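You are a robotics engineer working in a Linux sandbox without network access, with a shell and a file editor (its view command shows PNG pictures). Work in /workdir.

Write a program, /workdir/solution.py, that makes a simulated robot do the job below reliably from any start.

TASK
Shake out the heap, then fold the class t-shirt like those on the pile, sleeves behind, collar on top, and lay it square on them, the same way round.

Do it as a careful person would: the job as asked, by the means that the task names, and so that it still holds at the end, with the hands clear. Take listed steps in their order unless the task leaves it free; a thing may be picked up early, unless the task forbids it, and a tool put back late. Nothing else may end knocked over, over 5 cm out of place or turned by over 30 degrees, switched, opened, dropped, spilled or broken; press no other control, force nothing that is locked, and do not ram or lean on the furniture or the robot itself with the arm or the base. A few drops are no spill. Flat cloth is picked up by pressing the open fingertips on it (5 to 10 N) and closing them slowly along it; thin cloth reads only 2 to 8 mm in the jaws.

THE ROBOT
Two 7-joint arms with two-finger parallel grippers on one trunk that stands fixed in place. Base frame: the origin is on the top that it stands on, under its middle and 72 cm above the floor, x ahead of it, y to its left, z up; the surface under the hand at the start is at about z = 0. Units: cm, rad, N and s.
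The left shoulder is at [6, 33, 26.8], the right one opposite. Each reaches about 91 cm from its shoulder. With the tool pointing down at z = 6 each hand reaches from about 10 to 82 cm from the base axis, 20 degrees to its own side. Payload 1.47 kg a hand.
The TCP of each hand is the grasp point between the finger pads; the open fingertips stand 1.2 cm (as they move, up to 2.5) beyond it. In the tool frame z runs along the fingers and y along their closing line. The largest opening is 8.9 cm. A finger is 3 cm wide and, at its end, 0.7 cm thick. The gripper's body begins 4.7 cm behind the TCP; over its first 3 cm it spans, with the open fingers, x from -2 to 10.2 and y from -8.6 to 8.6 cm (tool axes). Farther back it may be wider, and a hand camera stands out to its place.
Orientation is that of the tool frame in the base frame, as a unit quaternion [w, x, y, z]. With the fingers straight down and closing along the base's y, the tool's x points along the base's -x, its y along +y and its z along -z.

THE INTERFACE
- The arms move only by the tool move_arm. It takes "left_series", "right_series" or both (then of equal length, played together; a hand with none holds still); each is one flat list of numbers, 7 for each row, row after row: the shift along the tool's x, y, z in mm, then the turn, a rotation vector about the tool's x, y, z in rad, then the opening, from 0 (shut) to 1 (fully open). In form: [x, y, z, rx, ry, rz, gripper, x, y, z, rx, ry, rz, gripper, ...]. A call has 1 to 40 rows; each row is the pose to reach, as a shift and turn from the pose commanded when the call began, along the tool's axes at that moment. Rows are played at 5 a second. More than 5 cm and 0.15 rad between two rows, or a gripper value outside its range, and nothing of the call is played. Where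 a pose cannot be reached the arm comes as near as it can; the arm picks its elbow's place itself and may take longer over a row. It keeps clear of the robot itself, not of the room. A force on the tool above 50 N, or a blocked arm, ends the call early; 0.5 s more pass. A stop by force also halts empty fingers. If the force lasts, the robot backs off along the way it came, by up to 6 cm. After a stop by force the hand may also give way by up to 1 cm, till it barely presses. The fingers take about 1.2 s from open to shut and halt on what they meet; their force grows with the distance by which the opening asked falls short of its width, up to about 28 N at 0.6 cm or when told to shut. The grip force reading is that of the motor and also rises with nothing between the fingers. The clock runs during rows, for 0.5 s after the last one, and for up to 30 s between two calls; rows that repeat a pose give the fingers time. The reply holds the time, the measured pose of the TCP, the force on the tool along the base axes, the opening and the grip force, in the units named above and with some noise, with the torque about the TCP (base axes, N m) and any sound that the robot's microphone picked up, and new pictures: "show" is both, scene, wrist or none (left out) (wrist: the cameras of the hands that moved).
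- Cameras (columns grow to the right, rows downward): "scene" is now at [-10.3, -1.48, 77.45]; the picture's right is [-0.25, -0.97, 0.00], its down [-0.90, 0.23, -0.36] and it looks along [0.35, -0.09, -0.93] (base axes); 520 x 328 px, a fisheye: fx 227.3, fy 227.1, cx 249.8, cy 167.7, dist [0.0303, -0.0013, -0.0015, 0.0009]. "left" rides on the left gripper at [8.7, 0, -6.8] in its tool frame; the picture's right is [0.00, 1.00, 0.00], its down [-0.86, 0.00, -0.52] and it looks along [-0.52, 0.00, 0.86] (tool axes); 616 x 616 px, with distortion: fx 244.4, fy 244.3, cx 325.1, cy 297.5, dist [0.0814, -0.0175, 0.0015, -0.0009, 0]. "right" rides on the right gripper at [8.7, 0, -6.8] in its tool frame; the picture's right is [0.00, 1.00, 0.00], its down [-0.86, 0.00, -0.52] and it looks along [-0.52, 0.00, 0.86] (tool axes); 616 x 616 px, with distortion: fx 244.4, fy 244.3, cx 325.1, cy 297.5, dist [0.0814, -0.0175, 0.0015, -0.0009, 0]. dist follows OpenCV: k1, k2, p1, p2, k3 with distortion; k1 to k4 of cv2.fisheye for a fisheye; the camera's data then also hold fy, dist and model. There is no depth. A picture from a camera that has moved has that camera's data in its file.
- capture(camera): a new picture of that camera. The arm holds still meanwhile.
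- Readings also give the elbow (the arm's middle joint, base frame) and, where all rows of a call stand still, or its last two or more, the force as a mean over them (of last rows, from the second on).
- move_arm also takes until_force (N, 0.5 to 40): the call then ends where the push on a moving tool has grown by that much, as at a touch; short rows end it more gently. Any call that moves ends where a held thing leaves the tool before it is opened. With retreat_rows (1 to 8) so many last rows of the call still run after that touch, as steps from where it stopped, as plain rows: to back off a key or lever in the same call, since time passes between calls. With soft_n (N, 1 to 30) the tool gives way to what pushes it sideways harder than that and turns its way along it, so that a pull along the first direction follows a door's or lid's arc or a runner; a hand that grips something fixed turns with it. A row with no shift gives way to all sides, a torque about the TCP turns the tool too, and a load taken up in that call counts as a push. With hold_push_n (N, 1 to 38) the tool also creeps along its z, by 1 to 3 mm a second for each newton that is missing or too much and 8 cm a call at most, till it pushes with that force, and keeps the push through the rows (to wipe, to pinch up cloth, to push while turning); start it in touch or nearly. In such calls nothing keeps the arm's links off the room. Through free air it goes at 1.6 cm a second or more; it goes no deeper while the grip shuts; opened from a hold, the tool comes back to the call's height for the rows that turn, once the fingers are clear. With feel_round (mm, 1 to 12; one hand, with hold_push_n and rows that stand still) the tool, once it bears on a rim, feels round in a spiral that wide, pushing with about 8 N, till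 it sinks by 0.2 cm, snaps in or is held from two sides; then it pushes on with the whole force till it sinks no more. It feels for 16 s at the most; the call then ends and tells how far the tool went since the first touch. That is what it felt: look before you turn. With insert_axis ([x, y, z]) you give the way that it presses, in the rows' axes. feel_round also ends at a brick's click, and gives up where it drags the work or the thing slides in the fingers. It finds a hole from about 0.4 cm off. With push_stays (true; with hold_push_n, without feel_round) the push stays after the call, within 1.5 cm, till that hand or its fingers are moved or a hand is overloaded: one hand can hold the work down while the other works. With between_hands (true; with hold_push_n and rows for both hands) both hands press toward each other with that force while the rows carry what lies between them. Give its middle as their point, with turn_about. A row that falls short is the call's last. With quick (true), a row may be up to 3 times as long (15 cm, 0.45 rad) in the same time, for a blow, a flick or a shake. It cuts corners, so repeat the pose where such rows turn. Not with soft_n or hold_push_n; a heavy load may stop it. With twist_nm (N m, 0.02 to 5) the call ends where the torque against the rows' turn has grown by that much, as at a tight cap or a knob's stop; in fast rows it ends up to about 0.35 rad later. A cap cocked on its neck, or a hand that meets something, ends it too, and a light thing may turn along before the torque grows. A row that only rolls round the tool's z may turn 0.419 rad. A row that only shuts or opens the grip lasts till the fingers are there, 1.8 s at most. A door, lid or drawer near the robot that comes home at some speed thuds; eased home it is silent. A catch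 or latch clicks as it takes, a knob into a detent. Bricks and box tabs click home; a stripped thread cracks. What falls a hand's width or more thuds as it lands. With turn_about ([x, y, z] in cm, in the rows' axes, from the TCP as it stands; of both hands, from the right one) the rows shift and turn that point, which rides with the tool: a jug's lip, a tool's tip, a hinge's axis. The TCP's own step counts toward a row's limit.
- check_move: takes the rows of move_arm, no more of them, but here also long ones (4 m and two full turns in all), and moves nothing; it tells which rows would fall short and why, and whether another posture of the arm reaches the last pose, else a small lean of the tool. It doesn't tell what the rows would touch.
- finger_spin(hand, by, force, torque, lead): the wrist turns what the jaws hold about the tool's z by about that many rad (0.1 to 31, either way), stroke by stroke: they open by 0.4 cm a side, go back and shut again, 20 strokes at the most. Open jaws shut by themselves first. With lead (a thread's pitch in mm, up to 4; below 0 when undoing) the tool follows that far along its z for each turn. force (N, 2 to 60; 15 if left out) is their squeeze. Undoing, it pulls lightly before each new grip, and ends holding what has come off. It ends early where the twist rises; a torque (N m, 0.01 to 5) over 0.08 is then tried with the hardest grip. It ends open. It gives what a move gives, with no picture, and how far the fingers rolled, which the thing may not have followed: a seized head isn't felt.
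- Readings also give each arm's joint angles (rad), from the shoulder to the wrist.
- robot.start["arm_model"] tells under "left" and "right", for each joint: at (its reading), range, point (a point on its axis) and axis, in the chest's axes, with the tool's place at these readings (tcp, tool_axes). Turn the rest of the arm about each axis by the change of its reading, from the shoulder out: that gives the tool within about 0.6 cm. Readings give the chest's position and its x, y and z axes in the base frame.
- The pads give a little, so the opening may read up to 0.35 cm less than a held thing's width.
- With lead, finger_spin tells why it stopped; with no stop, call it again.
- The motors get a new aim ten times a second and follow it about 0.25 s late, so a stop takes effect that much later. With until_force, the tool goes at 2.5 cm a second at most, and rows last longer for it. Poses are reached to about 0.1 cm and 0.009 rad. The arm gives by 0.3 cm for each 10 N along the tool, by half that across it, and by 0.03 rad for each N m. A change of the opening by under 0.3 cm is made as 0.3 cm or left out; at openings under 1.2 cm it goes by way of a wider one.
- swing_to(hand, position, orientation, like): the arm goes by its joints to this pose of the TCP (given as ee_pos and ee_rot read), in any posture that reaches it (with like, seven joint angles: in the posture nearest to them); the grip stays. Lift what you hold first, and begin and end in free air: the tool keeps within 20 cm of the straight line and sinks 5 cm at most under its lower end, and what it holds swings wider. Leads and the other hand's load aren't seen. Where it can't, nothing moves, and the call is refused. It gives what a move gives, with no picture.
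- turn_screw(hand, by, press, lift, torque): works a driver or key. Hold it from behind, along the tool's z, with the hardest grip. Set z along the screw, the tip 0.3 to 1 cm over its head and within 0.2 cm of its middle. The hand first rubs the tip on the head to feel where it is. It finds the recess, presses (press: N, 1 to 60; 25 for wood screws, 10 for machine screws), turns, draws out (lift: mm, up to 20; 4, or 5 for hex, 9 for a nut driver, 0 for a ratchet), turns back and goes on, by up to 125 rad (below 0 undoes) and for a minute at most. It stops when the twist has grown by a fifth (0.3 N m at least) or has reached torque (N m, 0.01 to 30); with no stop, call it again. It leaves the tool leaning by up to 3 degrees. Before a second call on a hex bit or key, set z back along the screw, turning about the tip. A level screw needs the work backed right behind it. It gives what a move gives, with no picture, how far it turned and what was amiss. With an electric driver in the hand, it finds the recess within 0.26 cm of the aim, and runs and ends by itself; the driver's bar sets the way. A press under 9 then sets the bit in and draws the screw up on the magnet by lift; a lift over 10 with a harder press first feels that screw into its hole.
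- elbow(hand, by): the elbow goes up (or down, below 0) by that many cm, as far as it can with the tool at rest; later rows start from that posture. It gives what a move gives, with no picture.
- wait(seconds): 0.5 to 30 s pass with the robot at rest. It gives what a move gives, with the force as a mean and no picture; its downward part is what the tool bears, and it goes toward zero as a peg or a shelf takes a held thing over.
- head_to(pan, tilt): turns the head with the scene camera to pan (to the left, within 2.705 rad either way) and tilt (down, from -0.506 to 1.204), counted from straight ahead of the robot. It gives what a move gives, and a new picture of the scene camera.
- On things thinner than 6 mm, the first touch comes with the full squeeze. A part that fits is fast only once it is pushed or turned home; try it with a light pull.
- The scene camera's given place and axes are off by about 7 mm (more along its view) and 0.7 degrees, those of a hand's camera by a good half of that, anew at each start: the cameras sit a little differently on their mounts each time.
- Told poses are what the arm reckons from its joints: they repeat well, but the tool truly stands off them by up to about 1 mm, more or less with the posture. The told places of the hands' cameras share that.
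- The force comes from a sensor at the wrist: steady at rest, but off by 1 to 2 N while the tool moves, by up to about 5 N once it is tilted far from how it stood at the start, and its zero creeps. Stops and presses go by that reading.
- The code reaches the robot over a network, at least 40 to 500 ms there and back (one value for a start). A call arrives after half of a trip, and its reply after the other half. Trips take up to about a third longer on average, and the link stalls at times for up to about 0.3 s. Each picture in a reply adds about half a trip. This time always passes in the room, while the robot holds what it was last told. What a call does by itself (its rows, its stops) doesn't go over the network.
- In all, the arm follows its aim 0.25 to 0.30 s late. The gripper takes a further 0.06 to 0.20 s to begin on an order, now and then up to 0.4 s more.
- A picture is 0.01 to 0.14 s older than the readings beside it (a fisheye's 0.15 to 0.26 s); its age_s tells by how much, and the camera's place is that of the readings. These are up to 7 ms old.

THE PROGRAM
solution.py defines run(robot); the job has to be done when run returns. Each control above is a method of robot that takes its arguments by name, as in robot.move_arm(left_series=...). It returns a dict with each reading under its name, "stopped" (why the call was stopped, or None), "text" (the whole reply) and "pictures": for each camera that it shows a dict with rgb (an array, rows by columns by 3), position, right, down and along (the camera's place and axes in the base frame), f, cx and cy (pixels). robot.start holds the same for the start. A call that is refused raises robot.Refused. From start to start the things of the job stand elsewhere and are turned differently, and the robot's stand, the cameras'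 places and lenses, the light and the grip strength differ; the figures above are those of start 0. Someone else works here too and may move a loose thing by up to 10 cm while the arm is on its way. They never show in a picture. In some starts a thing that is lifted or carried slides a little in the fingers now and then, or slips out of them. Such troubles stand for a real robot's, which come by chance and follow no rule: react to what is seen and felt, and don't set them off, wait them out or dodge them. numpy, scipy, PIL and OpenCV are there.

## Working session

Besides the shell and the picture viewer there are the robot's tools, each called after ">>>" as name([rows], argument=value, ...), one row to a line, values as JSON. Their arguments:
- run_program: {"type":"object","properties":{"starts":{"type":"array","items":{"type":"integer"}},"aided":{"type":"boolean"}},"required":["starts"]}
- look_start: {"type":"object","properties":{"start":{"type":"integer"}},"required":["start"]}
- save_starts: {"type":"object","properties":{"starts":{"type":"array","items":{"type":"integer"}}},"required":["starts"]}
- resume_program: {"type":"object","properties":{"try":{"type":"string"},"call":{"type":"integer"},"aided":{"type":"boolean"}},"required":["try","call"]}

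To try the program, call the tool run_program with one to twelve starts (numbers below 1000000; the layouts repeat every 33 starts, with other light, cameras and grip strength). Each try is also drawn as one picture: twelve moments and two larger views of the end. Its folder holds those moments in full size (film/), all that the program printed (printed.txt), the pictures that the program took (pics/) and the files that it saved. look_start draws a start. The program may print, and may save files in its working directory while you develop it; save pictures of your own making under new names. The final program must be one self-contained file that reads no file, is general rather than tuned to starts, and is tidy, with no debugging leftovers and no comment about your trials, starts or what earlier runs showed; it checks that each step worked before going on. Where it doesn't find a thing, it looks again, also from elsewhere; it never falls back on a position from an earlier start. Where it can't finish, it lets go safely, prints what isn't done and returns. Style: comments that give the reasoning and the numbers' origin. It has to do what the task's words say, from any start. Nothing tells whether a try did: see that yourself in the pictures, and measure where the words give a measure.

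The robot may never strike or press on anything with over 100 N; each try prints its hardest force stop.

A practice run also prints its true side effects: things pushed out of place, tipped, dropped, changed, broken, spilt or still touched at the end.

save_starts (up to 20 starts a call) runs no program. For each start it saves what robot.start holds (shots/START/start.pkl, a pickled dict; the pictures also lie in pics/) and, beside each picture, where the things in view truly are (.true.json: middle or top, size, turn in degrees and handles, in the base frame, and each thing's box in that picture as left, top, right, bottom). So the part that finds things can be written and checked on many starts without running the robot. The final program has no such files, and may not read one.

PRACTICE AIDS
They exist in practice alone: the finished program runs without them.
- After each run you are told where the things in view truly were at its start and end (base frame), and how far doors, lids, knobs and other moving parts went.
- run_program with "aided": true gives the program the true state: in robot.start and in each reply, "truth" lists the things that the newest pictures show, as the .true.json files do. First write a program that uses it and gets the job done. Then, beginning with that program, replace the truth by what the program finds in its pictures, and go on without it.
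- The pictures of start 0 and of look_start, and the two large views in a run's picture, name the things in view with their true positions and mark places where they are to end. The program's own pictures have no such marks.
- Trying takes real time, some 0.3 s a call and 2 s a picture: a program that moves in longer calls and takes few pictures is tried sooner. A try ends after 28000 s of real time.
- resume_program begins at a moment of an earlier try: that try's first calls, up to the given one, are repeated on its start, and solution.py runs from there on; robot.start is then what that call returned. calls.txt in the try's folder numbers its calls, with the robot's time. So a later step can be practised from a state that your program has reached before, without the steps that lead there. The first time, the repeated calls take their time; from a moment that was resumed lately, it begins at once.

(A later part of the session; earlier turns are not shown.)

```bash
cd /workdir; ls; ls src dev; wc src/*.py dev/*.py; cat src/a_base.py src/b_sight.py
```

```text
dev
old
pics
runs
shots
solution.py
src
start0
state
v
dev:
base0.py
cam.py
dbg.py
e10.py
e11.py
e12.py
e7.py
e8.py
e9.py
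kin.py
lay.py
lg.sh
mock.py
mocks.sh
mont.py
pl.py
pl2.py
raw.py
sheet.py
sw.py
t1.py
t2.py
t3.py
t4.py
t5.py
tabs.pkl
top.py
tops.py
vs.py
x0.py
x1.py
xl.sh

src:
a_base.py
b_sight.py
c_room.py
d_hands.py
e_eyes.py
f_open.py
g_lay.py
h_fold.py
i_pile.py
   193   1041   7889 src/a_base.py
   104    560   4876 src/b_sight.py
   299   2196  17057 src/c_room.py
   225   1527  12051 src/d_hands.py
   136    866   7664 src/e_eyes.py
   201   1428  11627 src/f_open.py
   112    871   6605 src/g_lay.py
    65    534   3916 src/h_fold.py
   133    942   7876 src/i_pile.py
    64    254   3678 dev/base0.py
    23     51   1091 dev/cam.py
    81    616   5179 dev/dbg.py
   100   1187   7878 dev/e10.py
    84    967   6118 dev/e11.py
    25    164   1451 dev/e12.py
    75    700   5111 dev/e7.py
    45    409   3024 dev/e8.py
    72    747   5195 dev/e9.py
    34     88   1616 dev/kin.py
    23     99   1570 dev/lay.py
   109    407   7287 dev/mock.py
     9     41    592 dev/mont.py
    33    135   1960 dev/pl.py
    18    128   1598 dev/pl2.py
    13     71   1091 dev/raw.py
    18     45    852 dev/sheet.py
    27     88   1655 dev/sw.py
    14     32    680 dev/t1.py
    24     51   1159 dev/t2.py
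    25     74   1448 dev/t3.py
    11     35    658 dev/t4.py
     6     34    561 dev/t5.py
    15     60   1178 dev/top.py
    12     34    584 dev/tops.py
    10     53    663 dev/vs.py
    10     81    604 dev/x0.py
    46    608   3898 dev/x1.py
  2494  17224 147940 total
import numpy as np
import cv2
from scipy import ndimage, optimize
from scipy.spatial.transform import Rotation

UP = np.array([0.0, 0.0, 1.0])
HANDS = ("left", "right")
OTHER = {"left": "right", "right": "left"}
SIDES = {"left": 1, "right": -1}
SHOULDER = {"left": np.array([6.0, 33.0, 26.8]), "right": np.array([6.0, -33.0, 26.8])}
MAX_OPENING = 8.9
QUARTERS = np.arange(4) * np.pi / 2


def unit(v):
    v = np.asarray(v, float)
    return v / (np.linalg.norm(v, axis=-1, keepdims=True) + 1e-12)


def wrap(angle):
    return (angle + np.pi) % (2 * np.pi) - np.pi


def heading(v):
    v = np.asarray(v, float)
    return np.arctan2(v[..., 1], v[..., 0])


def along(angle):
    return np.stack([np.cos(angle), np.sin(angle)], -1)


def left_of(v):
    v = np.asarray(v, float)
    return np.stack([-v[..., 1], v[..., 0]], -1)


def at_height(xy, z):
    xy = np.asarray(xy, float)[..., :2]
    return np.concatenate([xy, np.broadcast_to(np.asarray(z, float)[..., None], xy.shape[:-1] + (1,))], -1)


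# ---------------------------------------------------------------- cameras

def project(pic, points):
    """Pixels of base-frame points, and whether the picture shows them."""
    d = np.asarray(points, float) - pic["position"]
    x, y, z = d @ pic["right"], d @ pic["down"], d @ pic["along"]
    k = pic["dist"]
    if pic["model"] == "fisheye":
        r = np.hypot(x, y) + 1e-9
        angle = np.arctan2(r, z)
        bent = angle * np.polyval([k[3], k[2], k[1], k[0], 1.0], angle ** 2)
        u, v = x / r * bent, y / r * bent
        seen = angle < 1.05  # the lens goes black a little beyond this
    else:
        a, b = x / np.maximum(z, 1e-3), y / np.maximum(z, 1e-3)
        r2 = a * a + b * b
        gain = np.polyval([k[4], k[1], k[0], 1.0], r2)
        u = a * gain + 2 * k[2] * a * b + k[3] * (r2 + 2 * a * a)
        v = b * gain + k[2] * (r2 + 2 * b * b) + 2 * k[3] * a * b
        seen = (z > 0.1) & (r2 < 3.2)  # the picture's corners; beyond, the polynomial turns back
    px = np.stack([pic["f"] * u + pic["cx"], pic["fy"] * v + pic["cy"]], -1)
    rows, cols = pic["rgb"].shape[:2]
    seen &= (px[..., 0] > 1) & (px[..., 0] < cols - 2) & (px[..., 1] > 1) & (px[..., 1] < rows - 2)
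    return px, seen


# ---------------------------------------------------------------- poses

# A pose is seven numbers: the fingertips' place (z is that of their lowest edge), the heading of the
# hand's camera side, the lean (the way the fingertips are swung out, in rad) and the opening in cm.
# A way is an array of poses.
TIP, Z, TURN, LEAN, OPENING = slice(0, 3), 2, 3, slice(4, 6), 6
FINGER = 2.7  # from the TCP to the ends of the nearly shut fingers


def pose(tip=(0.0, 0.0, 0.0), turn=0.0, lean=(0.0, 0.0), opening=0.0):
    parts = [np.asarray(tip, float), np.asarray(turn, float)[..., None],
             np.asarray(lean, float), np.asarray(opening, float)[..., None]]
    shape = np.broadcast_shapes(*(part.shape[:-1] for part in parts))
    return np.concatenate([np.broadcast_to(part, shape + part.shape[-1:]) for part in parts], -1)


def changed(q, **parts):
    return pose(**{"tip": q[..., TIP], "turn": q[..., TURN], "lean": q[..., LEAN], "opening": q[..., OPENING], **parts})


def resampled(way, times):
    """The way's poses at fractional row numbers."""
    return np.stack([np.interp(times, np.arange(len(way)), column) for column in np.transpose(way)], -1)


def finer(way, parts):
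    return resampled(way, np.arange((len(way) - 1) * parts + 1) / parts)


def fingers(q):
    """The way the fingers point."""
    tilt = np.linalg.norm(q[..., LEAN], axis=-1)
    return at_height(unit(q[..., LEAN]) * np.sin(tilt)[..., None], -np.cos(tilt))


def tool_frame(q):
    """The TCP and the tool's axes; a leaning finger, 3 by 0.7 cm at its end, stands on an edge."""
    x = at_height(along(q[..., TURN]), 0)
    upright = np.stack([x, np.cross(x, UP), np.broadcast_to(-UP, x.shape)], -1)
    tilt = Rotation.from_rotvec(at_height(-left_of(q[..., LEAN]), 0).reshape(-1, 3)).as_matrix()
    axes = tilt.reshape(upright.shape) @ upright
    edge = np.abs(axes[..., 2, :2]) @ [[1.5], [0.7]]
    return q[..., TIP] - FINGER * axes[..., 2] + UP * edge, axes


def flange(q):
    """Where the hand's axis meets the arm, 24.7 cm behind the TCP in the arm model."""
    return q[..., TIP] - (FINGER + 24.7) * fingers(q)


def bearing(hand, p):
    return heading(np.asarray(p, float)[..., :2] - SHOULDER[hand][:2])


def roll(hand, q):
    """The last joint's angle: it reads zero with the camera facing away from the shoulder."""
    return q[..., TURN] - bearing(hand, flange(q))


def facing(hand, way):
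    """The way with whole turns added to its headings, so that the last joint stays in mid-range."""
    rolls = roll(hand, way)
    middle = (rolls.max(-1, keepdims=True) + rolls.min(-1, keepdims=True)) / 2
    return changed(way, turn=way[..., TURN] + wrap(middle) - middle)


class Arms:
    """Moves the hands through poses given in the base frame."""

    def __init__(self, robot):
        self.robot, self.now = robot, robot.start
        self.asked = {h: self.now[h + "_grip_width"] for h in HANDS}

    def call(self, name, **arguments):
        self.now = getattr(self.robot, name)(**arguments)
        return self.now

    def width(self, hand):
        return self.now[hand + "_grip_width"]

    def measured(self, hand):
        w, x, y, z = self.now[hand + "_ee_rot"]
        return np.array(self.now[hand + "_ee_pos"], float), Rotation.from_quat([x, y, z, w]).as_matrix()

    def where(self, hand):
        p, axes = self.measured(hand)
        lean = unit(axes[:2, 2]) * np.arccos(np.clip(-axes[2, 2], -1, 1))
        upright = Rotation.from_rotvec(at_height(left_of(lean), 0)).as_matrix() @ axes
        q = pose(p, heading(upright[:, 0]), lean, self.asked[hand])
        q[TIP] += p - tool_frame(q)[0]
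        # The last joint tells which of the headings a full turn apart the wrist is really at.
        q[TURN] += 2 * np.pi * np.round((self.now[hand + "_joint angles"][6] * SIDES[hand] - roll(hand, q)) / (2 * np.pi))
        return q

    def series(self, rows):
        """Rows of poses as move_arm takes them."""
        series = {}
        for hand, way in rows.items():
            (p, axes), (places, turned) = self.measured(hand), tool_frame(way)
            numbers = np.c_[10 * (places - p) @ axes, Rotation.from_matrix(axes.T @ turned).as_rotvec(),
                            np.clip(way[:, OPENING] / MAX_OPENING, 0, 1)]
            series[hand + "_series"] = numbers.round(4).ravel().tolist()
        return series

    def play(self, rows, **options):
        """Sends rows as they are; False where the robot stopped."""
        rows = {h: np.array(way) for h, way in rows.items()}
        for first in range(0, max(map(len, rows.values())), 40):
            part = {h: way[first:first + 40] for h, way in rows.items()}
            self.asked.update({h: way[-1, OPENING] for h, way in part.items()})
            if self.call("move_arm", **self.series(part), **options)["stopped"]:
                return False
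        return True

    def go(self, ways, step=4.3, **options):
        """Plays the hands' ways together, at most step cm a row and within move_arm's limits."""
        ways = {h: np.vstack([self.where(h), way]) for h, way in ways.items()}
        legs = np.diff(list(ways.values()), axis=1)
        turns = np.linalg.norm(legs[..., TURN:OPENING], axis=-1) / (0.4 if options.get("quick") else 0.135)
        counts = np.ceil(np.maximum(np.linalg.norm(legs[..., TIP], axis=-1) / step, turns).max(0) + 1e-6)
        times = np.concatenate([leg + np.arange(1, count + 1) / count for leg, count in enumerate(counts)])
        return self.play({h: resampled(way, times) for h, way in ways.items()}, **options)

    def picture(self, camera):
        return self.robot.capture(camera=camera)["pictures"][camera]


# ---------------------------------------------------------------- seeing from above

class Grid:
    """Square cells on the table's plane; arrays over it are indexed [x, y]."""

    def __init__(self, middle, half, cell):
        self.cell, self.corner = cell, np.asarray(middle, float)[:2] - half
        steps = np.arange(0, 2 * half, cell)
        self.xy = self.corner + np.stack(np.meshgrid(steps, steps, indexing="ij"), -1)

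    def read(self, array, xy, outside=0.0):
        """The array's values at places, interpolated."""
        index = np.moveaxis((np.asarray(xy, float)[..., :2] - self.corner) / self.cell, -1, 0)
        flat = ndimage.map_coordinates(array.astype(np.float32), index.reshape(2, -1), order=1, cval=outside)
        return flat.reshape(index.shape[1:])


def log_colours(pic, points):
    """log(R/G), log(B/G) and log(G) where the points show; the ratios hardly change with the light."""
    px, seen = project(pic, points)
    px = np.where(seen[..., None], px, 0).astype(np.float32)
    smooth = cv2.GaussianBlur(pic["rgb"].astype(np.float32), (0, 0), 0.7)
    r, g, b = np.moveaxis(np.log(cv2.remap(smooth, px[..., 0], px[..., 1], cv2.INTER_LINEAR) + 3), -1, 0)
    return np.stack([r - g, b - g, g], -1), seen


def behind(eye, points, balls):
    """Which points the balls (x, y, z, radius) hide from the eye."""
    rays = unit(points - eye).astype(np.float32)
    hidden = np.zeros(rays.shape[:-1], bool)
    for ball in balls:
        distance = np.linalg.norm(ball[:3] - eye)
        if distance > ball[3]:
            hidden |= rays @ ((ball[:3] - eye) / distance) > np.sqrt(1 - (ball[3] / distance) ** 2)
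    return hidden


class View:
    """The cloth around a place as seen from above, put together from pictures."""

    def __init__(self, sights, middle, height=0.5, half=34.0, cell=0.25, pile=None):
        """sights: (picture, balls that stand in its way), the best first."""
        self.grid = Grid(middle, half, cell)
        points = at_height(self.grid.xy, height)
        self.colours, self.seen = np.zeros(points.shape, np.float32), np.zeros(points.shape[:2], bool)
        for pic, balls in sights:
            colours, seen = log_colours(pic, points)
            seen &= ~behind(pic["position"], points, balls) & ~self.seen
            if pile:
                seen &= ~pile.hides(pic["position"], points)
            if pic["model"] != "fisheye":
                # The fingertips reach up to 25 rows below the middle of a hand camera's picture.
                seen &= project(pic, points)[0][..., 1] < pic["cy"] + 20
            self.colours[seen] = colours[seen]
            self.seen |= seen
        self.teal = self.seen & is_cloth(self.colours)

    def pieces(self, allowed=True):
        """The pieces of cloth larger than a palm, their prints included."""
        labels, _ = ndimage.label(ndimage.binary_opening(self.teal & allowed))
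        large = [k for k, cells in enumerate(np.bincount(labels.ravel())) if k and cells * self.grid.cell ** 2 > 60]
        return [ndimage.binary_fill_holes((labels == k) | (self.orange() & hull(labels == k))) for k in large]

    def orange(self):
        """The print is redder and much less blue than the table's wood."""
        wood = np.median(self.colours[self.seen & ~self.teal & ndimage.binary_dilation(self.teal, iterations=24)], 0)
        off = self.colours - wood
        return ndimage.binary_opening(self.seen & (off[..., 0] > 0.1) & (off[..., 1] < -0.2) & (off[..., 2] > -0.65))

    def area(self, mask):
        return np.count_nonzero(mask) * self.grid.cell ** 2


def hull(mask):
    filled = np.zeros(mask.shape, np.uint8)
    if mask.any():
        cv2.fillConvexPoly(filled, cv2.convexHull(cv2.findNonZero(mask.astype(np.uint8))), 1)
    return filled > 0


def corner(points, outward):
    """The cloth's last point in a direction, and the way out through it."""
    depth = points @ unit(outward)
    ends = points[depth > depth.max() - 0.4]
    tip = ends[np.linalg.norm(ends - points[np.argmax(depth)], axis=1) < 4].mean(0)
    return tip, unit(tip - points[np.linalg.norm(points - tip, axis=1) < 4].mean(0))


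def farthest(points, place):
    return corner(points, points[np.argmax(np.linalg.norm(points - place[:2], axis=1))] - place[:2])


def box(points):
    """Middle, heading of the long side, length and width of the least rectangle round points."""
    middle, sides, degrees = cv2.minAreaRect(points.astype(np.float32))
    return np.array(middle), np.radians(degrees + 90 * (sides[1] > sides[0])), max(sides), min(sides)


def edges(points, stations):
    """The least and the greatest second coordinate of points at these first coordinates."""
    rows = [points[np.abs(points[:, 0] - station) < 0.6, 1] for station in stations]
    return np.transpose([(row.min(), row.max()) if len(row) else (np.nan, np.nan) for row in rows])
```

```bash
cd /workdir; cat src/c_room.py src/d_hands.py
```

```text
# ---------------------------------------------------------------- the robot's bulk

# From the arm model: shoulder to elbow, elbow to wrist, and the wrist's offset from the hand's axis.
UPPER_ARM, FOREARM, WRIST_OFFSET = 29.8, 35.1, 7.6
# Balls (tool axes, radius) that cover the fingers, the gripper's body, the camera and the flange.
HAND_BALLS = np.array([[0, 0, -1, 2.6], [0, 4.6, -7.5, 3.4], [0, -4.6, -7.5, 3.4], [7.5, 0, -7.5, 3.6], [0, 3, -13, 4.2],
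                       [0, -3, -13, 4.2], [5, 0, -12, 3.4], [0, 0, -19, 5.0], [0, 0, -24.7, 5.2]])
# The head stands on a post, a bar along x some 10 cm up, and a thin mast that leans back.
MAST_BALLS = np.array([[0, 0, 3, 4.8]] + [[x, 0, 9.5, 3.3] for x in (-8.5, -4, 0, 4.6)]
                      + [[-1 - 0.22 * (z - 11.5), 0, z, 2.4] for z in range(14, 72, 4)] + [[-16, 0, 79, 9]])
POST_RADIUS, PEDESTAL_RADIUS = 4.3, 6.5
# Parts of an arm's balls: the hand, all that swings about, the part round the shoulder, the pedestal.
ON_HAND, SWINGING, ON_BASE, ON_PEDESTAL = slice(0, 9), slice(0, 15), slice(15, None), slice(-3, None)


def wrist(hand, q):
    """The wrist's middle: it lies beside the hand's axis, toward the shoulder."""
    end, down = flange(q), fingers(q)
    outward = at_height(along(bearing(hand, end)), 0)
    return end - WRIST_OFFSET * unit(outward - down * np.sum(outward * down, -1, keepdims=True))


def elbow_up(hand, place):
    """The upper arm's slope and the elbow's inner angle, with the elbow up and the wrist at a place."""
    off = place - SHOULDER[hand]
    span = np.linalg.norm(off, axis=-1) + 1e-9
    bend = np.arccos(np.clip((UPPER_ARM ** 2 + span ** 2 - FOREARM ** 2) / (2 * UPPER_ARM * span), -1, 1))
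    inner = np.arccos(np.clip((UPPER_ARM ** 2 + FOREARM ** 2 - span ** 2) / (2 * UPPER_ARM * FOREARM), -1, 1))
    return np.arcsin(off[..., 2] / span) + bend, inner


def upright_joints(hand, q):
    """The joint angles with the arm in one upright plane; the constants are the links' cranks."""
    slope, inner = elbow_up(hand, wrist(hand, q))
    shoulder, elbow, angle = np.pi / 2 - slope - 0.177, np.pi - inner + 0.4, bearing(hand, flange(q))
    pitch = np.pi - elbow - shoulder - q[LEAN] @ along(angle)
    return [float(joint) for joint in (-SIDES[hand] * angle, shoulder, 0, elbow, 0, pitch, SIDES[hand] * roll(hand, q))]


def arm_balls(hand, q):
    """Balls (x, y, z, radius) over an arm with its elbow up."""
    (tcp, axes), shoulder, joint = tool_frame(q), SHOULDER[hand], wrist(hand, q)
    outward, slope = along(bearing(hand, joint)), elbow_up(hand, joint)[0]
    elbow = shoulder + UPPER_ARM * at_height(outward * np.cos(slope)[..., None], np.sin(slope))
    aside = at_height(left_of(outward), 0)
    links = [joint + (elbow - joint) * t for t in (0, 0.25, 0.5, 0.75, 1)] + [elbow + (shoulder - elbow) / 3]
    # The shoulder's housing bulges to the sides.
    links += [shoulder + (elbow - shoulder) * t + aside * b for t, b in ((1 / 3, 5), (1 / 3, -5), (0, 3.5), (0, -3.5))]
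    links += [np.broadcast_to(at_height(shoulder, z), tcp.shape) for z in (17, 9, 2)]
    radii = np.r_[HAND_BALLS[:, 3], 5.5, 5.5, 6, 6, 7, 7, [7.5] * 4, [PEDESTAL_RADIUS] * 3]
    middles = np.concatenate([tcp[..., None, :] + HAND_BALLS[:, :3] @ np.swapaxes(axes, -1, -2), np.stack(links, -2)], -2)
    return np.concatenate([middles, np.broadcast_to(radii[:, None], middles.shape[:-1] + (1,))], -1).astype(np.float32)


def gap(balls, others):
    """The least distance between two sets of balls."""
    a, b = balls[..., :3], np.swapaxes(others[..., :3], -1, -2).astype(np.float32)
    squares = np.sum(a * a, -1, keepdims=True) + np.sum(b * b, -2, keepdims=True) - 2 * (a @ b)
    return ((np.sqrt(np.abs(squares)) - others[..., None, :, 3].astype(np.float32)).min(-1) - balls[..., 3]).min(-1)


def reaching(hand, q):
    """The poses with the fingers swung outward where the upright hand would not get that far."""
    lack = np.linalg.norm(wrist(hand, q) - SHOULDER[hand], axis=-1) - (UPPER_ARM + FOREARM - 6)
    tilt = np.clip(lack / 20, 0, np.interp(q[..., Z], [1, 10], [0.25, 0.7]))  # 1 rad gains about 20 cm
    return changed(q, lean=q[..., LEAN] + tilt[..., None] * along(bearing(hand, q)))


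# ---------------------------------------------------------------- the table

def is_cloth(colours):
    """The shirts are teal, with far less red than green; wood, robot and print have more."""
    return colours[..., 0] < -0.25


class Table:
    """The table's top as a rectangle, and which of its sides have something higher beside them."""

    OVERHANG = 3.0  # a counter's slab may stand out over the table by about 2 cm

    def __init__(self, views):
        """views: (picture of the head camera, balls of the robot as it stood)."""
        grid = Grid((0, 0), 110, 1.0)
        points = at_height(grid.xy, 0)
        # The robot stands on the table, so the strips beside its mast show the table's colour.
        sample = (np.abs(grid.xy[..., 0]) < 12) & (np.abs(np.abs(grid.xy[..., 1]) - 15) < 6)
        wood, shown, bright = (np.zeros(sample.shape) for _ in range(3))
        for pic, balls in views:
            colours, seen = log_colours(pic, points)
            seen &= ~behind(pic["position"], points, balls) & ~ndimage.binary_dilation(is_cloth(colours), iterations=3)
            if np.count_nonzero(sample & seen) < 30:
                continue
            off = colours - np.median(colours[sample & seen], 0)
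            wood += seen & np.all(np.abs(off) < [0.07, 0.1, 0.45], -1)
            bright += seen & (off[..., 2] > -0.2)
            shown += seen
        known = shown > 0
        labels, _ = ndimage.label(ndimage.binary_opening(wood > 0.4 * shown, np.ones((3, 3))))
        places, is_top = grid.xy[known], (np.isin(labels, labels[sample]) & (labels > 0))[known]
        angle = max(np.arange(0, np.pi / 2, 0.05), key=lambda a: self.fit(places[::5], is_top[::5], a)[0])
        angle = max(angle + np.arange(-0.04, 0.045, 0.008), key=lambda a: self.fit(places, is_top, a)[0])
        self.normals = along(angle + np.arange(4) * np.pi / 2)
        self.limits = self.fit(places, is_top, angle)[1]
        self.walls = []
        beyond = places @ self.normals.T - self.limits
        for side in range(4):
            abreast, out = np.delete(beyond, side, 1).max(1) < -3, beyond[:, side]
            # Floor and cupboard fronts are dark. A higher top is bright, and from the head it
            # appears some 15 cm farther out than it stands.
            band = abreast & (out > 12) & (out < 30)
            if band.any() and np.mean(bright[known][band] > 0) > 0.7:
                self.walls.append(side)
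                # Only a narrow dark gap parts it from the table, and its colour may be much the same.
                for back in np.arange(-10, 0, 0.5):
                    strip = abreast & (np.abs(out - back) < 0.5)
                    if np.count_nonzero(strip) > 15 and is_top[strip].mean() < 0.55:
                        self.limits[side] += back
                        break

    @staticmethod
    def fit(places, is_top, angle):
        """The sides, one after the other, go where they take in most table and least else."""
        out = places @ along(angle + np.arange(4) * np.pi / 2).T
        votes, limits = np.where(is_top, 1.0, -1.0), np.full(4, 28.0)
        for side in list(range(4)) * 2:
            inside = np.all(np.delete(out - limits, side, 1) < 0, 1)
            sums = np.cumsum(np.histogram(out[inside, side], np.arange(0, 150, 0.5), weights=votes[inside])[0])
            limits[side] = 0.5 * (np.argmax(sums) + 1)
        return votes[np.all(out < limits, 1)].sum(), limits

    def inside(self, xy):
        """Distance to the nearest edge, below zero off the table."""
        return (self.limits - np.asarray(xy)[..., :2] @ self.normals.T).min(-1)

    def from_walls(self, xy):
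        distances = self.limits - self.OVERHANG - np.asarray(xy)[..., :2] @ self.normals.T
        return distances[..., self.walls].min(-1, initial=99.0)


# ---------------------------------------------------------------- finding room

class Frame:
    """A place and heading on the table, or arrays of them; local points are (ahead, to the left, up)."""

    def __init__(self, origin, angle):
        self.origin, self.angle = np.asarray(origin, float)[..., :2], np.asarray(angle, float)

    def __getitem__(self, which):
        return Frame(self.origin[which], self.angle[which])

    def place(self, local):
        local = np.asarray(local, float)
        spread = (...,) + (None,) * (local.ndim - 1) + (slice(None),)
        ahead = along(self.angle)[spread]
        xy = self.origin[spread] + ahead * local[..., :1] + left_of(ahead) * local[..., 1:2]
        return xy if local.shape[-1] == 2 else at_height(xy, local[..., 2])

    def local(self, xy):
        off, ahead = np.asarray(xy, float)[..., :2] - self.origin, along(self.angle)
        return np.stack([off @ ahead, off @ left_of(ahead)], -1)

    def ways(self, local):
        """The hands' local ways in the base frame."""
        turned = Frame(0 * self.origin, self.angle)
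        return {h: facing(h, pose(self.place(way[:, TIP]), way[:, TURN] + self.angle[..., None],
                                  turned.place(way[:, LEAN]), way[:, OPENING])) for h, way in local.items()}


class Pile:
    """The top of the pile; its frame lies in the middle and heads toward the collar."""

    def __init__(self, frame, length, width, height):
        self.frame, self.length, self.width, self.height = frame, length, width, height

    def outside(self, xy):
        """Distance from the pile's outline, below zero over the pile."""
        off = np.abs(self.frame.local(xy)) - [self.length / 2, self.width / 2]
        return np.linalg.norm(np.maximum(off, 0), axis=-1) + np.minimum(off.max(-1), 0)

    def hides(self, eye, points):
        """Which points lie under or behind the pile, seen from the eye; its lower shirts may stand out 1 cm."""
        rays = (eye - points) / (eye[2] - points[..., 2:])
        return np.any([self.outside(points + rays * np.maximum(z - points[..., 2:], 0)) < 1.2
                       for z in np.linspace(0, self.height, 4)], 0)


class Room:
    """Margins in cm: above zero, a hand or a piece of cloth has room where it is to go."""

    def __init__(self, table):
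        self.table, self.pile = table, None

    def for_arm(self, hand, q, balls):
        radius, bottom = balls[..., 3], balls[..., 2] - balls[..., 3]
        # Over a wall the edge is free from 22 cm up; farther in, things may stand up to 42 cm.
        wall = self.table.from_walls(balls) - radius + np.interp(bottom, [20, 24, 34, 40, 44], [0, 10, 15, 16, 60])
        below = bottom
        if self.pile:
            beside, above = np.maximum(self.pile.outside(balls), 0), np.maximum(balls[..., 2] - self.pile.height, 0)
            below = np.minimum(below, np.hypot(beside, above) - radius)
        joint = wrist(hand, q)
        span, inward = np.linalg.norm(joint - SHOULDER[hand], axis=-1), -SIDES[hand] * bearing(hand, joint)
        return [wall[..., SWINGING].min(-1), below[..., 1:ON_HAND.stop].min(-1),
                gap(balls[..., ON_HAND, :], MAST_BALLS), gap(balls[..., ON_HAND.stop:SWINGING.stop, :], MAST_BALLS),
                gap(balls[..., ON_HAND, :], balls[..., ON_BASE.start + 2:, :]) + 1,
                # The wrist keeps 2.5 cm short of a stretched arm, and the elbow folds no nearer than 10.5 cm.
                np.minimum(UPPER_ARM + FOREARM - 2.5 - span, span - 10.5),
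                # The first joint ends at 3.05 rad, and the arm gets behind the robot on the mast's side only.
                30 * np.minimum(2.95 - inward, 1.6 + inward),
                20 * (2.85 - np.abs(roll(hand, q))),  # the last joint's range
                20 * (1.2 - np.linalg.norm(q[..., LEAN], axis=-1))]

    def for_arms(self, ways):
        """The margins of each kind, along the last axis; a hand that is left out counts as parked."""
        balls = {h: arm_balls(h, way) for h, way in ways.items()}
        margins = [margin for h, way in ways.items() for margin in self.for_arm(h, way, balls[h])]
        for h in ways:
            parked = np.array([[*SHOULDER[OTHER[h]][:2], z, r] for z, r in ((5, 7), (16, 7), (27, 11), (37, 12))])
            margins.append(gap(balls[h][..., SWINGING, :], balls.get(OTHER[h], parked)))
        return np.stack(np.broadcast_arrays(*margins), -1)

    def for_sliding(self, xy):
        """Cloth that is pushed along flat keeps on the table and off the walls, the robot's feet and the pile."""
        margins = [self.table.from_walls(xy) + Table.OVERHANG - 1, self.table.inside(xy) + 2,
                   np.linalg.norm(xy, axis=-1) - POST_RADIUS, self.pile.outside(xy) - 0.5]
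        return np.minimum.reduce(margins + [np.linalg.norm(xy - SHOULDER[h][:2], axis=-1) - PEDESTAL_RADIUS for h in HANDS])

    def for_hanging(self, xy):
        """Hanging cloth also meets the bar under the mast, and it swings."""
        from_bar = np.hypot(xy[..., 0] - np.clip(xy[..., 0], -7.5, 3.5), xy[..., 1]) - 4.5
        margins = [self.table.from_walls(xy) + Table.OVERHANG - 1, self.pile.outside(xy) - 4,
                   np.minimum(from_bar, 4 * from_bar)]  # the bar is narrow, but cloth cannot pass through it
        return np.minimum.reduce(margins + [np.linalg.norm(xy - SHOULDER[h][:2], axis=-1) - 7 for h in HANDS])

    def for_laying(self, xy):
        return np.minimum(self.for_hanging(xy), self.table.inside(xy) + 1)

    def for_stage(self, frames, options):
        """The best margin among options, each {hand: local way}."""
        return np.max([self.for_arms({h: reaching(h, way) for h, way in frames.ways(option).items()}).min((-1, -2))
                       for option in options], 0)

    def best_frame(self, fit, heart, stages, middle, within, cost, enough=4.0):
        """Where a piece of work has most room at least cost; its local point heart lies near middle.

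        fit gives the cloth's margin for frames; each stage is a list of options for the hands.
        """
        def rate(frames):
            penalty, margin = cost(frames), np.minimum(fit(frames), enough)
            for count, options in zip([1000] + [300] * len(stages), stages):
                keep = np.argsort(penalty - margin, kind="stable")[:count]
                frames, penalty = frames[keep], penalty[keep]
                margin = np.minimum(margin[keep], self.for_stage(frames, options))
            order = np.argsort(penalty - margin, kind="stable")
            return frames[order], margin[order]

        def spread(middles, angles, shifts, turns):
            off = np.stack(np.meshgrid(shifts, shifts, turns, indexing="ij"), -1).reshape(-1, 3)
            angles = (angles[:, None] + off[:, 2]).ravel()
            return Frame((middles[:, None] + off[:, :2]).reshape(-1, 2) - Frame((0, 0), angles).place(heart), angles)

        frames, _ = rate(spread(np.array([middle[:2]], float), np.zeros(1),
                                np.arange(-within, within + 1, 4.0), np.arange(0, 2 * np.pi, np.pi / 12)))
        frames, margin = rate(spread(frames[:8].place(heart), frames.angle[:8], [-1.4, 0, 1.4], [-0.1, -0.05, 0, 0.05, 0.1]))
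        return frames[0], float(margin[0])


def ease(ways, margins, give, enough):
    """Bends the hands' ways smoothly till they have enough room; returns them and the price of the bending.

    give: for each pose, the shift and rise (cm), the turn, and the lean toward the camera's side and
    across it (rad) that are each worth 1 cm of room.
    """
    seed = np.array(list(ways.values()))
    count, ahead = seed.shape[1], along(seed[..., TURN])
    shift, rise, turn, pitch, side = np.broadcast_to(give, (count, 5)).T[..., None]
    kinds = [pose(shift * [1, 0, 0]), pose(shift * [0, 1, 0]), pose(rise * UP), pose(turn=turn[:, 0]),
             pose(lean=pitch * ahead), pose(lean=side * left_of(ahead))]
    moves = np.array([kind * only[:, None, None] for kind in kinds if kind.any() for only in np.eye(len(ways))])
    knots = min(count, 8)
    bumps = np.exp(-(np.linspace(0, knots - 1, count)[:, None] - np.arange(knots)) ** 2)

    def bent(amounts):
        return seed + np.einsum("mhsd,sm->hsd", moves, bumps @ amounts.reshape(knots, -1))

    def lack(plans):
        return np.maximum(enough - margins(dict(zip(ways, np.moveaxis(plans, -3, 0)))), 0)

    def slopes(amounts):
        # A pose's room depends on that pose alone, so one trial for each kind of move serves all poses.
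        lacks = lack(bent(amounts) + 0.03 * np.r_[0 * moves[:1], moves])
        by_knot = np.einsum("msg,sk->sgkm", (lacks[1:] - lacks[0]) / 0.03, bumps)
        return np.vstack([by_knot.reshape(-1, len(amounts)), np.eye(len(amounts))])

    amounts = optimize.least_squares(lambda a: np.r_[lack(bent(a)).ravel(), a], np.zeros(knots * len(moves)),
                                     slopes, max_nfev=14, ftol=0.02).x
    return dict(zip(ways, bent(amounts))), float(np.sum(amounts ** 2) / knots)


# ---------------------------------------------------------------- the hands at work

PINCH_SPAN = 3.0
# How readily a pose gives way (see ease): at a pinch both fingertips have to meet the cloth together.
AT_PINCH, WITH_CLOTH, IN_THE_AIR = (0, 0, 0.12, 0.15, 0.04), (0, 0, 0.3, 0.35, 0.3), (4, 4, 0.6, 0.3, 0.3)


class Setback(Exception):
    """A step has not worked; the job goes on from what is then seen."""


def from_pinch(count):
    """The give of a way that begins with a pinch."""
    return np.array([AT_PINCH] + [WITH_CLOTH] * (count - 1))


class Hands(Arms):
    def __init__(self, robot):
        super().__init__(robot)
        self.room, self.holding = None, set()

    def arrived(self, ways):
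        return all(np.linalg.norm((self.where(h) - np.atleast_2d(way)[-1])[TIP]) < 2 for h, way in ways.items())

    def move(self, ways, **options):
        """Like go, and makes sure that the hands arrived and still hold what they held."""
        went = self.go(ways, **options)
        self.check_grips()
        if "until_force" not in options and not (went and self.arrived(ways)):
            raise Setback(self.now["stopped"] or "a hand fell short of where it was sent")

    def check_grips(self):
        lost = {h for h in self.holding if self.width(h) < 0.08}  # one layer reads 0.2 cm
        self.holding -= lost
        if lost:
            raise Setback(f"the cloth is not in the {' and '.join(sorted(lost))} hand")

    def margins(self, ways):
        return self.room.for_arms({**{h: self.where(h) for h in self.holding}, **ways})

    def choose(self, options, costs=0.0, give=WITH_CLOTH, enough=2.0, tries=4, margins=None):
        """Of options, each {hand: way}, the one with most room for least cost, eased where it needs it.

        Returns its number, its ways and its room.
        """
        def rate(ways):
            rooms = np.minimum(margins(ways).min(-1), enough)
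            return rooms.min() + rooms.mean(), rooms.min()

        margins = margins or self.margins
        rolled = [sum(abs(way[0, TURN] - self.where(h)[TURN]) for h, way in option.items()) for option in options]
        costs = np.add(costs, 0.1 * np.array(rolled))
        scores, rooms = np.transpose([rate(option) for option in options])
        k = np.argmax(scores - costs)
        best = (scores[k] - costs[k], k, options[k], rooms[k])
        # Easing wins back most of the room that an option lacks, so its cost counts for more.
        for k in np.argsort(costs - 0.3 * scores)[:tries]:
            if 2 * enough - costs[k] > best[0] + 0.5:
                ways, price = ease(options[k], margins, give, enough)
                score, room = rate(ways)
                if score - price - costs[k] > best[0]:
                    best = (score - price - costs[k], k, ways, room)
        return best[1:]

    def parked(self, hand):
        """Folded up beside its own shoulder, on the side where the hand is now."""
        angle = SIDES[hand] * (0.2 if abs(bearing(hand, flange(self.where(hand)))) < np.pi / 2 else -2.8)
        return pose(at_height(SHOULDER[hand][:2] + 24 * along(angle), 43), angle, opening=PINCH_SPAN)

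    @staticmethod
    def route(hand, start, goal, height, level=0.0, tucked=None, passing=None):
        """Corners of a way up to height, across at level and down: poses with (bearing, radius) for (x, y).

        tucked is the radius, and passing the roll, at which the hand goes between its pedestal and the mast.
        """
        keys = np.array([start] * 4 + [goal] * 4)
        off = flange(keys)[:, :2] - SHOULDER[hand][:2]
        keys[:, 0], keys[:, 1], keys[:, TURN] = heading(off), np.linalg.norm(off, axis=1), roll(hand, keys)
        keys[1:7, Z] = np.maximum(keys[1:7, Z], height)
        keys[3:5, Z] = np.maximum(keys[3:5, Z], level)
        if tucked:
            keys[2:6, 1], keys[2:6, Z], keys[2:6, LEAN] = tucked, np.maximum(keys[2:6, Z], 29), 0
            keys[3:5, TURN] = keys[3:5, TURN] if passing is None else passing
        # The farther out, the lower the hand must be held.
        highest = np.sqrt(np.maximum(60 ** 2 - (keys[:, 1] - WRIST_OFFSET) ** 2, 150)) + 27 * (1 + fingers(keys)[:, 2])
        keys[1:7, Z] = np.minimum(keys[:, Z], highest)[1:7]
        return keys

    @staticmethod
    def rows_through(routes):
        """The routes as ways with about 5 cm or 0.3 rad from row to row."""
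        keys = np.array(list(routes.values()))
        legs = np.diff(keys, axis=1)
        radius = np.maximum(keys[:, 1:, 1], keys[:, :-1, 1])
        needs = [np.sqrt((legs[..., 0] * radius) ** 2 + legs[..., 1] ** 2 + legs[..., Z] ** 2) / 5, np.abs(legs[..., 0]) / 0.25,
                 np.abs(legs[..., 0] + legs[..., TURN]) / 0.3, np.linalg.norm(legs[..., LEAN], axis=-1) / 0.15]
        counts = np.ceil(np.max(needs, (0, 1)) - 0.02)
        times = np.concatenate([[0]] + [leg + np.arange(1, count + 1) / count for leg, count in enumerate(counts)] + [[7]])
        ways = {}
        for hand, route in routes.items():
            rows = resampled(route, times)
            angle, radius = rows[:, 0].copy(), rows[:, 1:2].copy()
            rows[:, :2] = 0
            rows[:, :2] = SHOULDER[hand][:2] + radius * along(angle) - flange(rows)[:, :2]
            ways[hand] = changed(rows, turn=rows[:, TURN] + angle)
        return ways

    def find_way(self, starts, goals, height):
        """The way with most room for the hands in goals, and how much less it has than it could."""
        still = {h: q for h, q in starts.items() if h not in goals}
        ends = self.room.for_arms({**still, **{h: np.array([starts[h], goals[h]]) for h in goals}}).min()
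        enough, found = min(ends, 2.0), []  # no way has more room than its ends
        tucks = [(hands, radius, passing) for hands in {*((h,) for h in goals), tuple(goals)}
                 for radius, passing in ((21.0, None), (18.0, None), (19.0, -np.pi / 2), (19.0, np.pi / 2))]
        for level, (hands, *tuck) in [(z, ((), None)) for z in (0, 21, 32, 42)] + [(z, t) for z in (29, 41) for t in sorted(tucks, key=str)]:
            ways = self.rows_through({h: self.route(h, starts[h], goals[h], height, level, *tuck * (h in hands)) for h in goals})
            margins = self.room.for_arms({**still, **ways}).min(-1)
            if margins.min() > enough - 0.5:
                return ways, 0.0
            found.append((np.sum(np.maximum(enough - margins, 0) ** 2), margins.min(), ways))
        best = max((entry[1:] for entry in found), key=lambda entry: entry[0])
        for _, _, seed in sorted(found, key=lambda entry: entry[0])[:3]:
            lows = np.array([way[:, Z] for way in seed.values()])
            count = lows.shape[1]
            # The ends stay where they are, a hand near the table goes straight up or down, and none sinks.
            from_ends = np.minimum(np.arange(count), count - 2 - np.arange(count))
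            free = np.clip(from_ends / 3, 0, 1) * np.clip(lows.min(0) / 10, 0, 1)

            def margins(ways):
                sunk = [way[..., Z] - np.minimum(low, height) + 2 for way, low in zip(ways.values(), lows)]
                return np.concatenate([self.room.for_arms({**still, **ways}), np.stack(sunk, -1)], -1)

            ways = ease(seed, margins, np.outer(free, IN_THE_AIR), 2.0)[0]
            best = max(best, (margins(ways).min(), ways), key=lambda entry: entry[0])
            if best[0] > enough - 1:
                break
        return best[1], enough - best[0]

    def travel(self, goals, height=9.0):
        """Takes hands to poses by a way that has room; an empty hand with nothing to do is parked."""
        goals = dict(goals)
        for idle in set(HANDS) - set(goals) - self.holding:
            if np.linalg.norm((self.parked(idle) - self.where(idle))[TIP]) > 1:
                goals[idle] = self.parked(idle)
        orders = [[goals]] if goals else [[]]
        if len(goals) == 2:
            # In turn; or one of them makes way for the other first.
            orders += [[{h: goals[h]}, {OTHER[h]: goals[OTHER[h]]}] for h in HANDS]
            orders += [[{h: self.parked(h)}, {OTHER[h]: goals[OTHER[h]]}, {h: goals[h]}] for h in HANDS if h not in self.holding]
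        best = (np.inf, [])
        for order in orders:
            places, lack, legs = {h: self.where(h) for h in HANDS}, 0.0, []
            for part in order:
                ways, short = self.find_way(places, part, height)
                places.update(part)
                lack = max(lack, short, -self.room.for_arms(places).min() * (part is not order[-1]))
                legs.append(ways)
                if lack > best[0]:
                    break
            best = min(best, (lack, legs), key=lambda entry: entry[0])
            if best[0] < 1.2:
                break
        if best[0] > 3.5:
            raise Setback("there is no room for the hands to pass")
        for ways in best[1]:
            self.follow(ways)

    def follow(self, ways):
        """Plays ways from their second row on, and sets the arms upright after each 0.9 rad round their bases."""
        rounds = np.max([np.cumsum(np.abs(np.diff(bearing(h, flange(way))))) for h, way in ways.items()], 0)
        high = np.flatnonzero(np.min([way[:, Z] for way in ways.values()], 0) > 8)
        stops = {*(np.flatnonzero(np.diff(rounds // 0.9)) + 1), len(rounds)}
        if len(high) and high[-1] > 0 and rounds[-1] % 0.9 > 0.4:
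            stops.add(high[-1])
        first = 0
        for stop in sorted(stops):
            self.move({h: way[first + 1:stop + 1] for h, way in ways.items()}, step=8, quick=True)
            self.straighten(*ways)
            first = stop

    def straighten(self, *hands):
        """Rows turn the third joint along with the first, till the elbow lies on its side; a swing undoes that."""
        for hand in hands:
            q = self.where(hand)
            if abs(self.now[hand + "_joint angles"][2]) > 0.25 and q[Z] > 7:
                try:
                    self.call("swing_to", hand=hand, position=self.now[hand + "_ee_pos"],
                              orientation=self.now[hand + "_ee_rot"], like=upright_joints(hand, q))
                except self.robot.Refused:
                    pass

    def pinch(self, poses, span=PINCH_SPAN, inward=None):
        """Presses the open fingertips on the cloth with 7 N and closes them slowly along it.

        A hand that comes up empty tries once more, wider and a little toward the place inward.
        """
        for last in (False, True):
            self.travel({h: changed(q + pose(0.3 * UP), opening=span) for h, q in poses.items()})
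            openings = np.r_[span, span, np.arange(span - 0.7, 0.8, -0.7), 0]
            self.play({h: changed(self.where(h), opening=openings) for h in poses}, hold_push_n=7)
            self.holding |= set(poses)
            empty = [h for h in poses if self.width(h) < 0.08]
            if last or not empty or inward is None:
                break
            self.let_go(*empty, rise=6.0)
            poses = {h: poses[h] + pose(at_height(1.5 * unit(inward - poses[h][:2]), 0)) for h in empty}
            span += 1
        self.check_grips()

    def let_go(self, *hands, rise=8.0, span=PINCH_SPAN):
        """Opens the fingers and draws them back along their length, or straight up where that has more room."""
        self.holding -= set(hands)
        if hands:
            now = {h: changed(self.where(h), opening=span) for h in hands}
            options = [{h: np.array([q, q + pose(rise * (UP * upward - fingers(q) * (1 - upward)))]) for h, q in now.items()}
                       for upward in (0, 1)]
            self.move(self.choose(options, [0, 0.2], tries=0)[1])

    def shake(self, direction):
        """Three jerks of 7 cm to each side, each with a drop of 4 cm."""
        jerks = [at_height(7 * s * direction, -dip) for s, dip in ((1, 0), (-1, 4), (1, 0), (-1, 4), (1, 0), (0, 0), (0, 0))]
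        self.play({h: self.where(h) + pose(jerks) for h in self.holding}, quick=True)
        self.check_grips()
```

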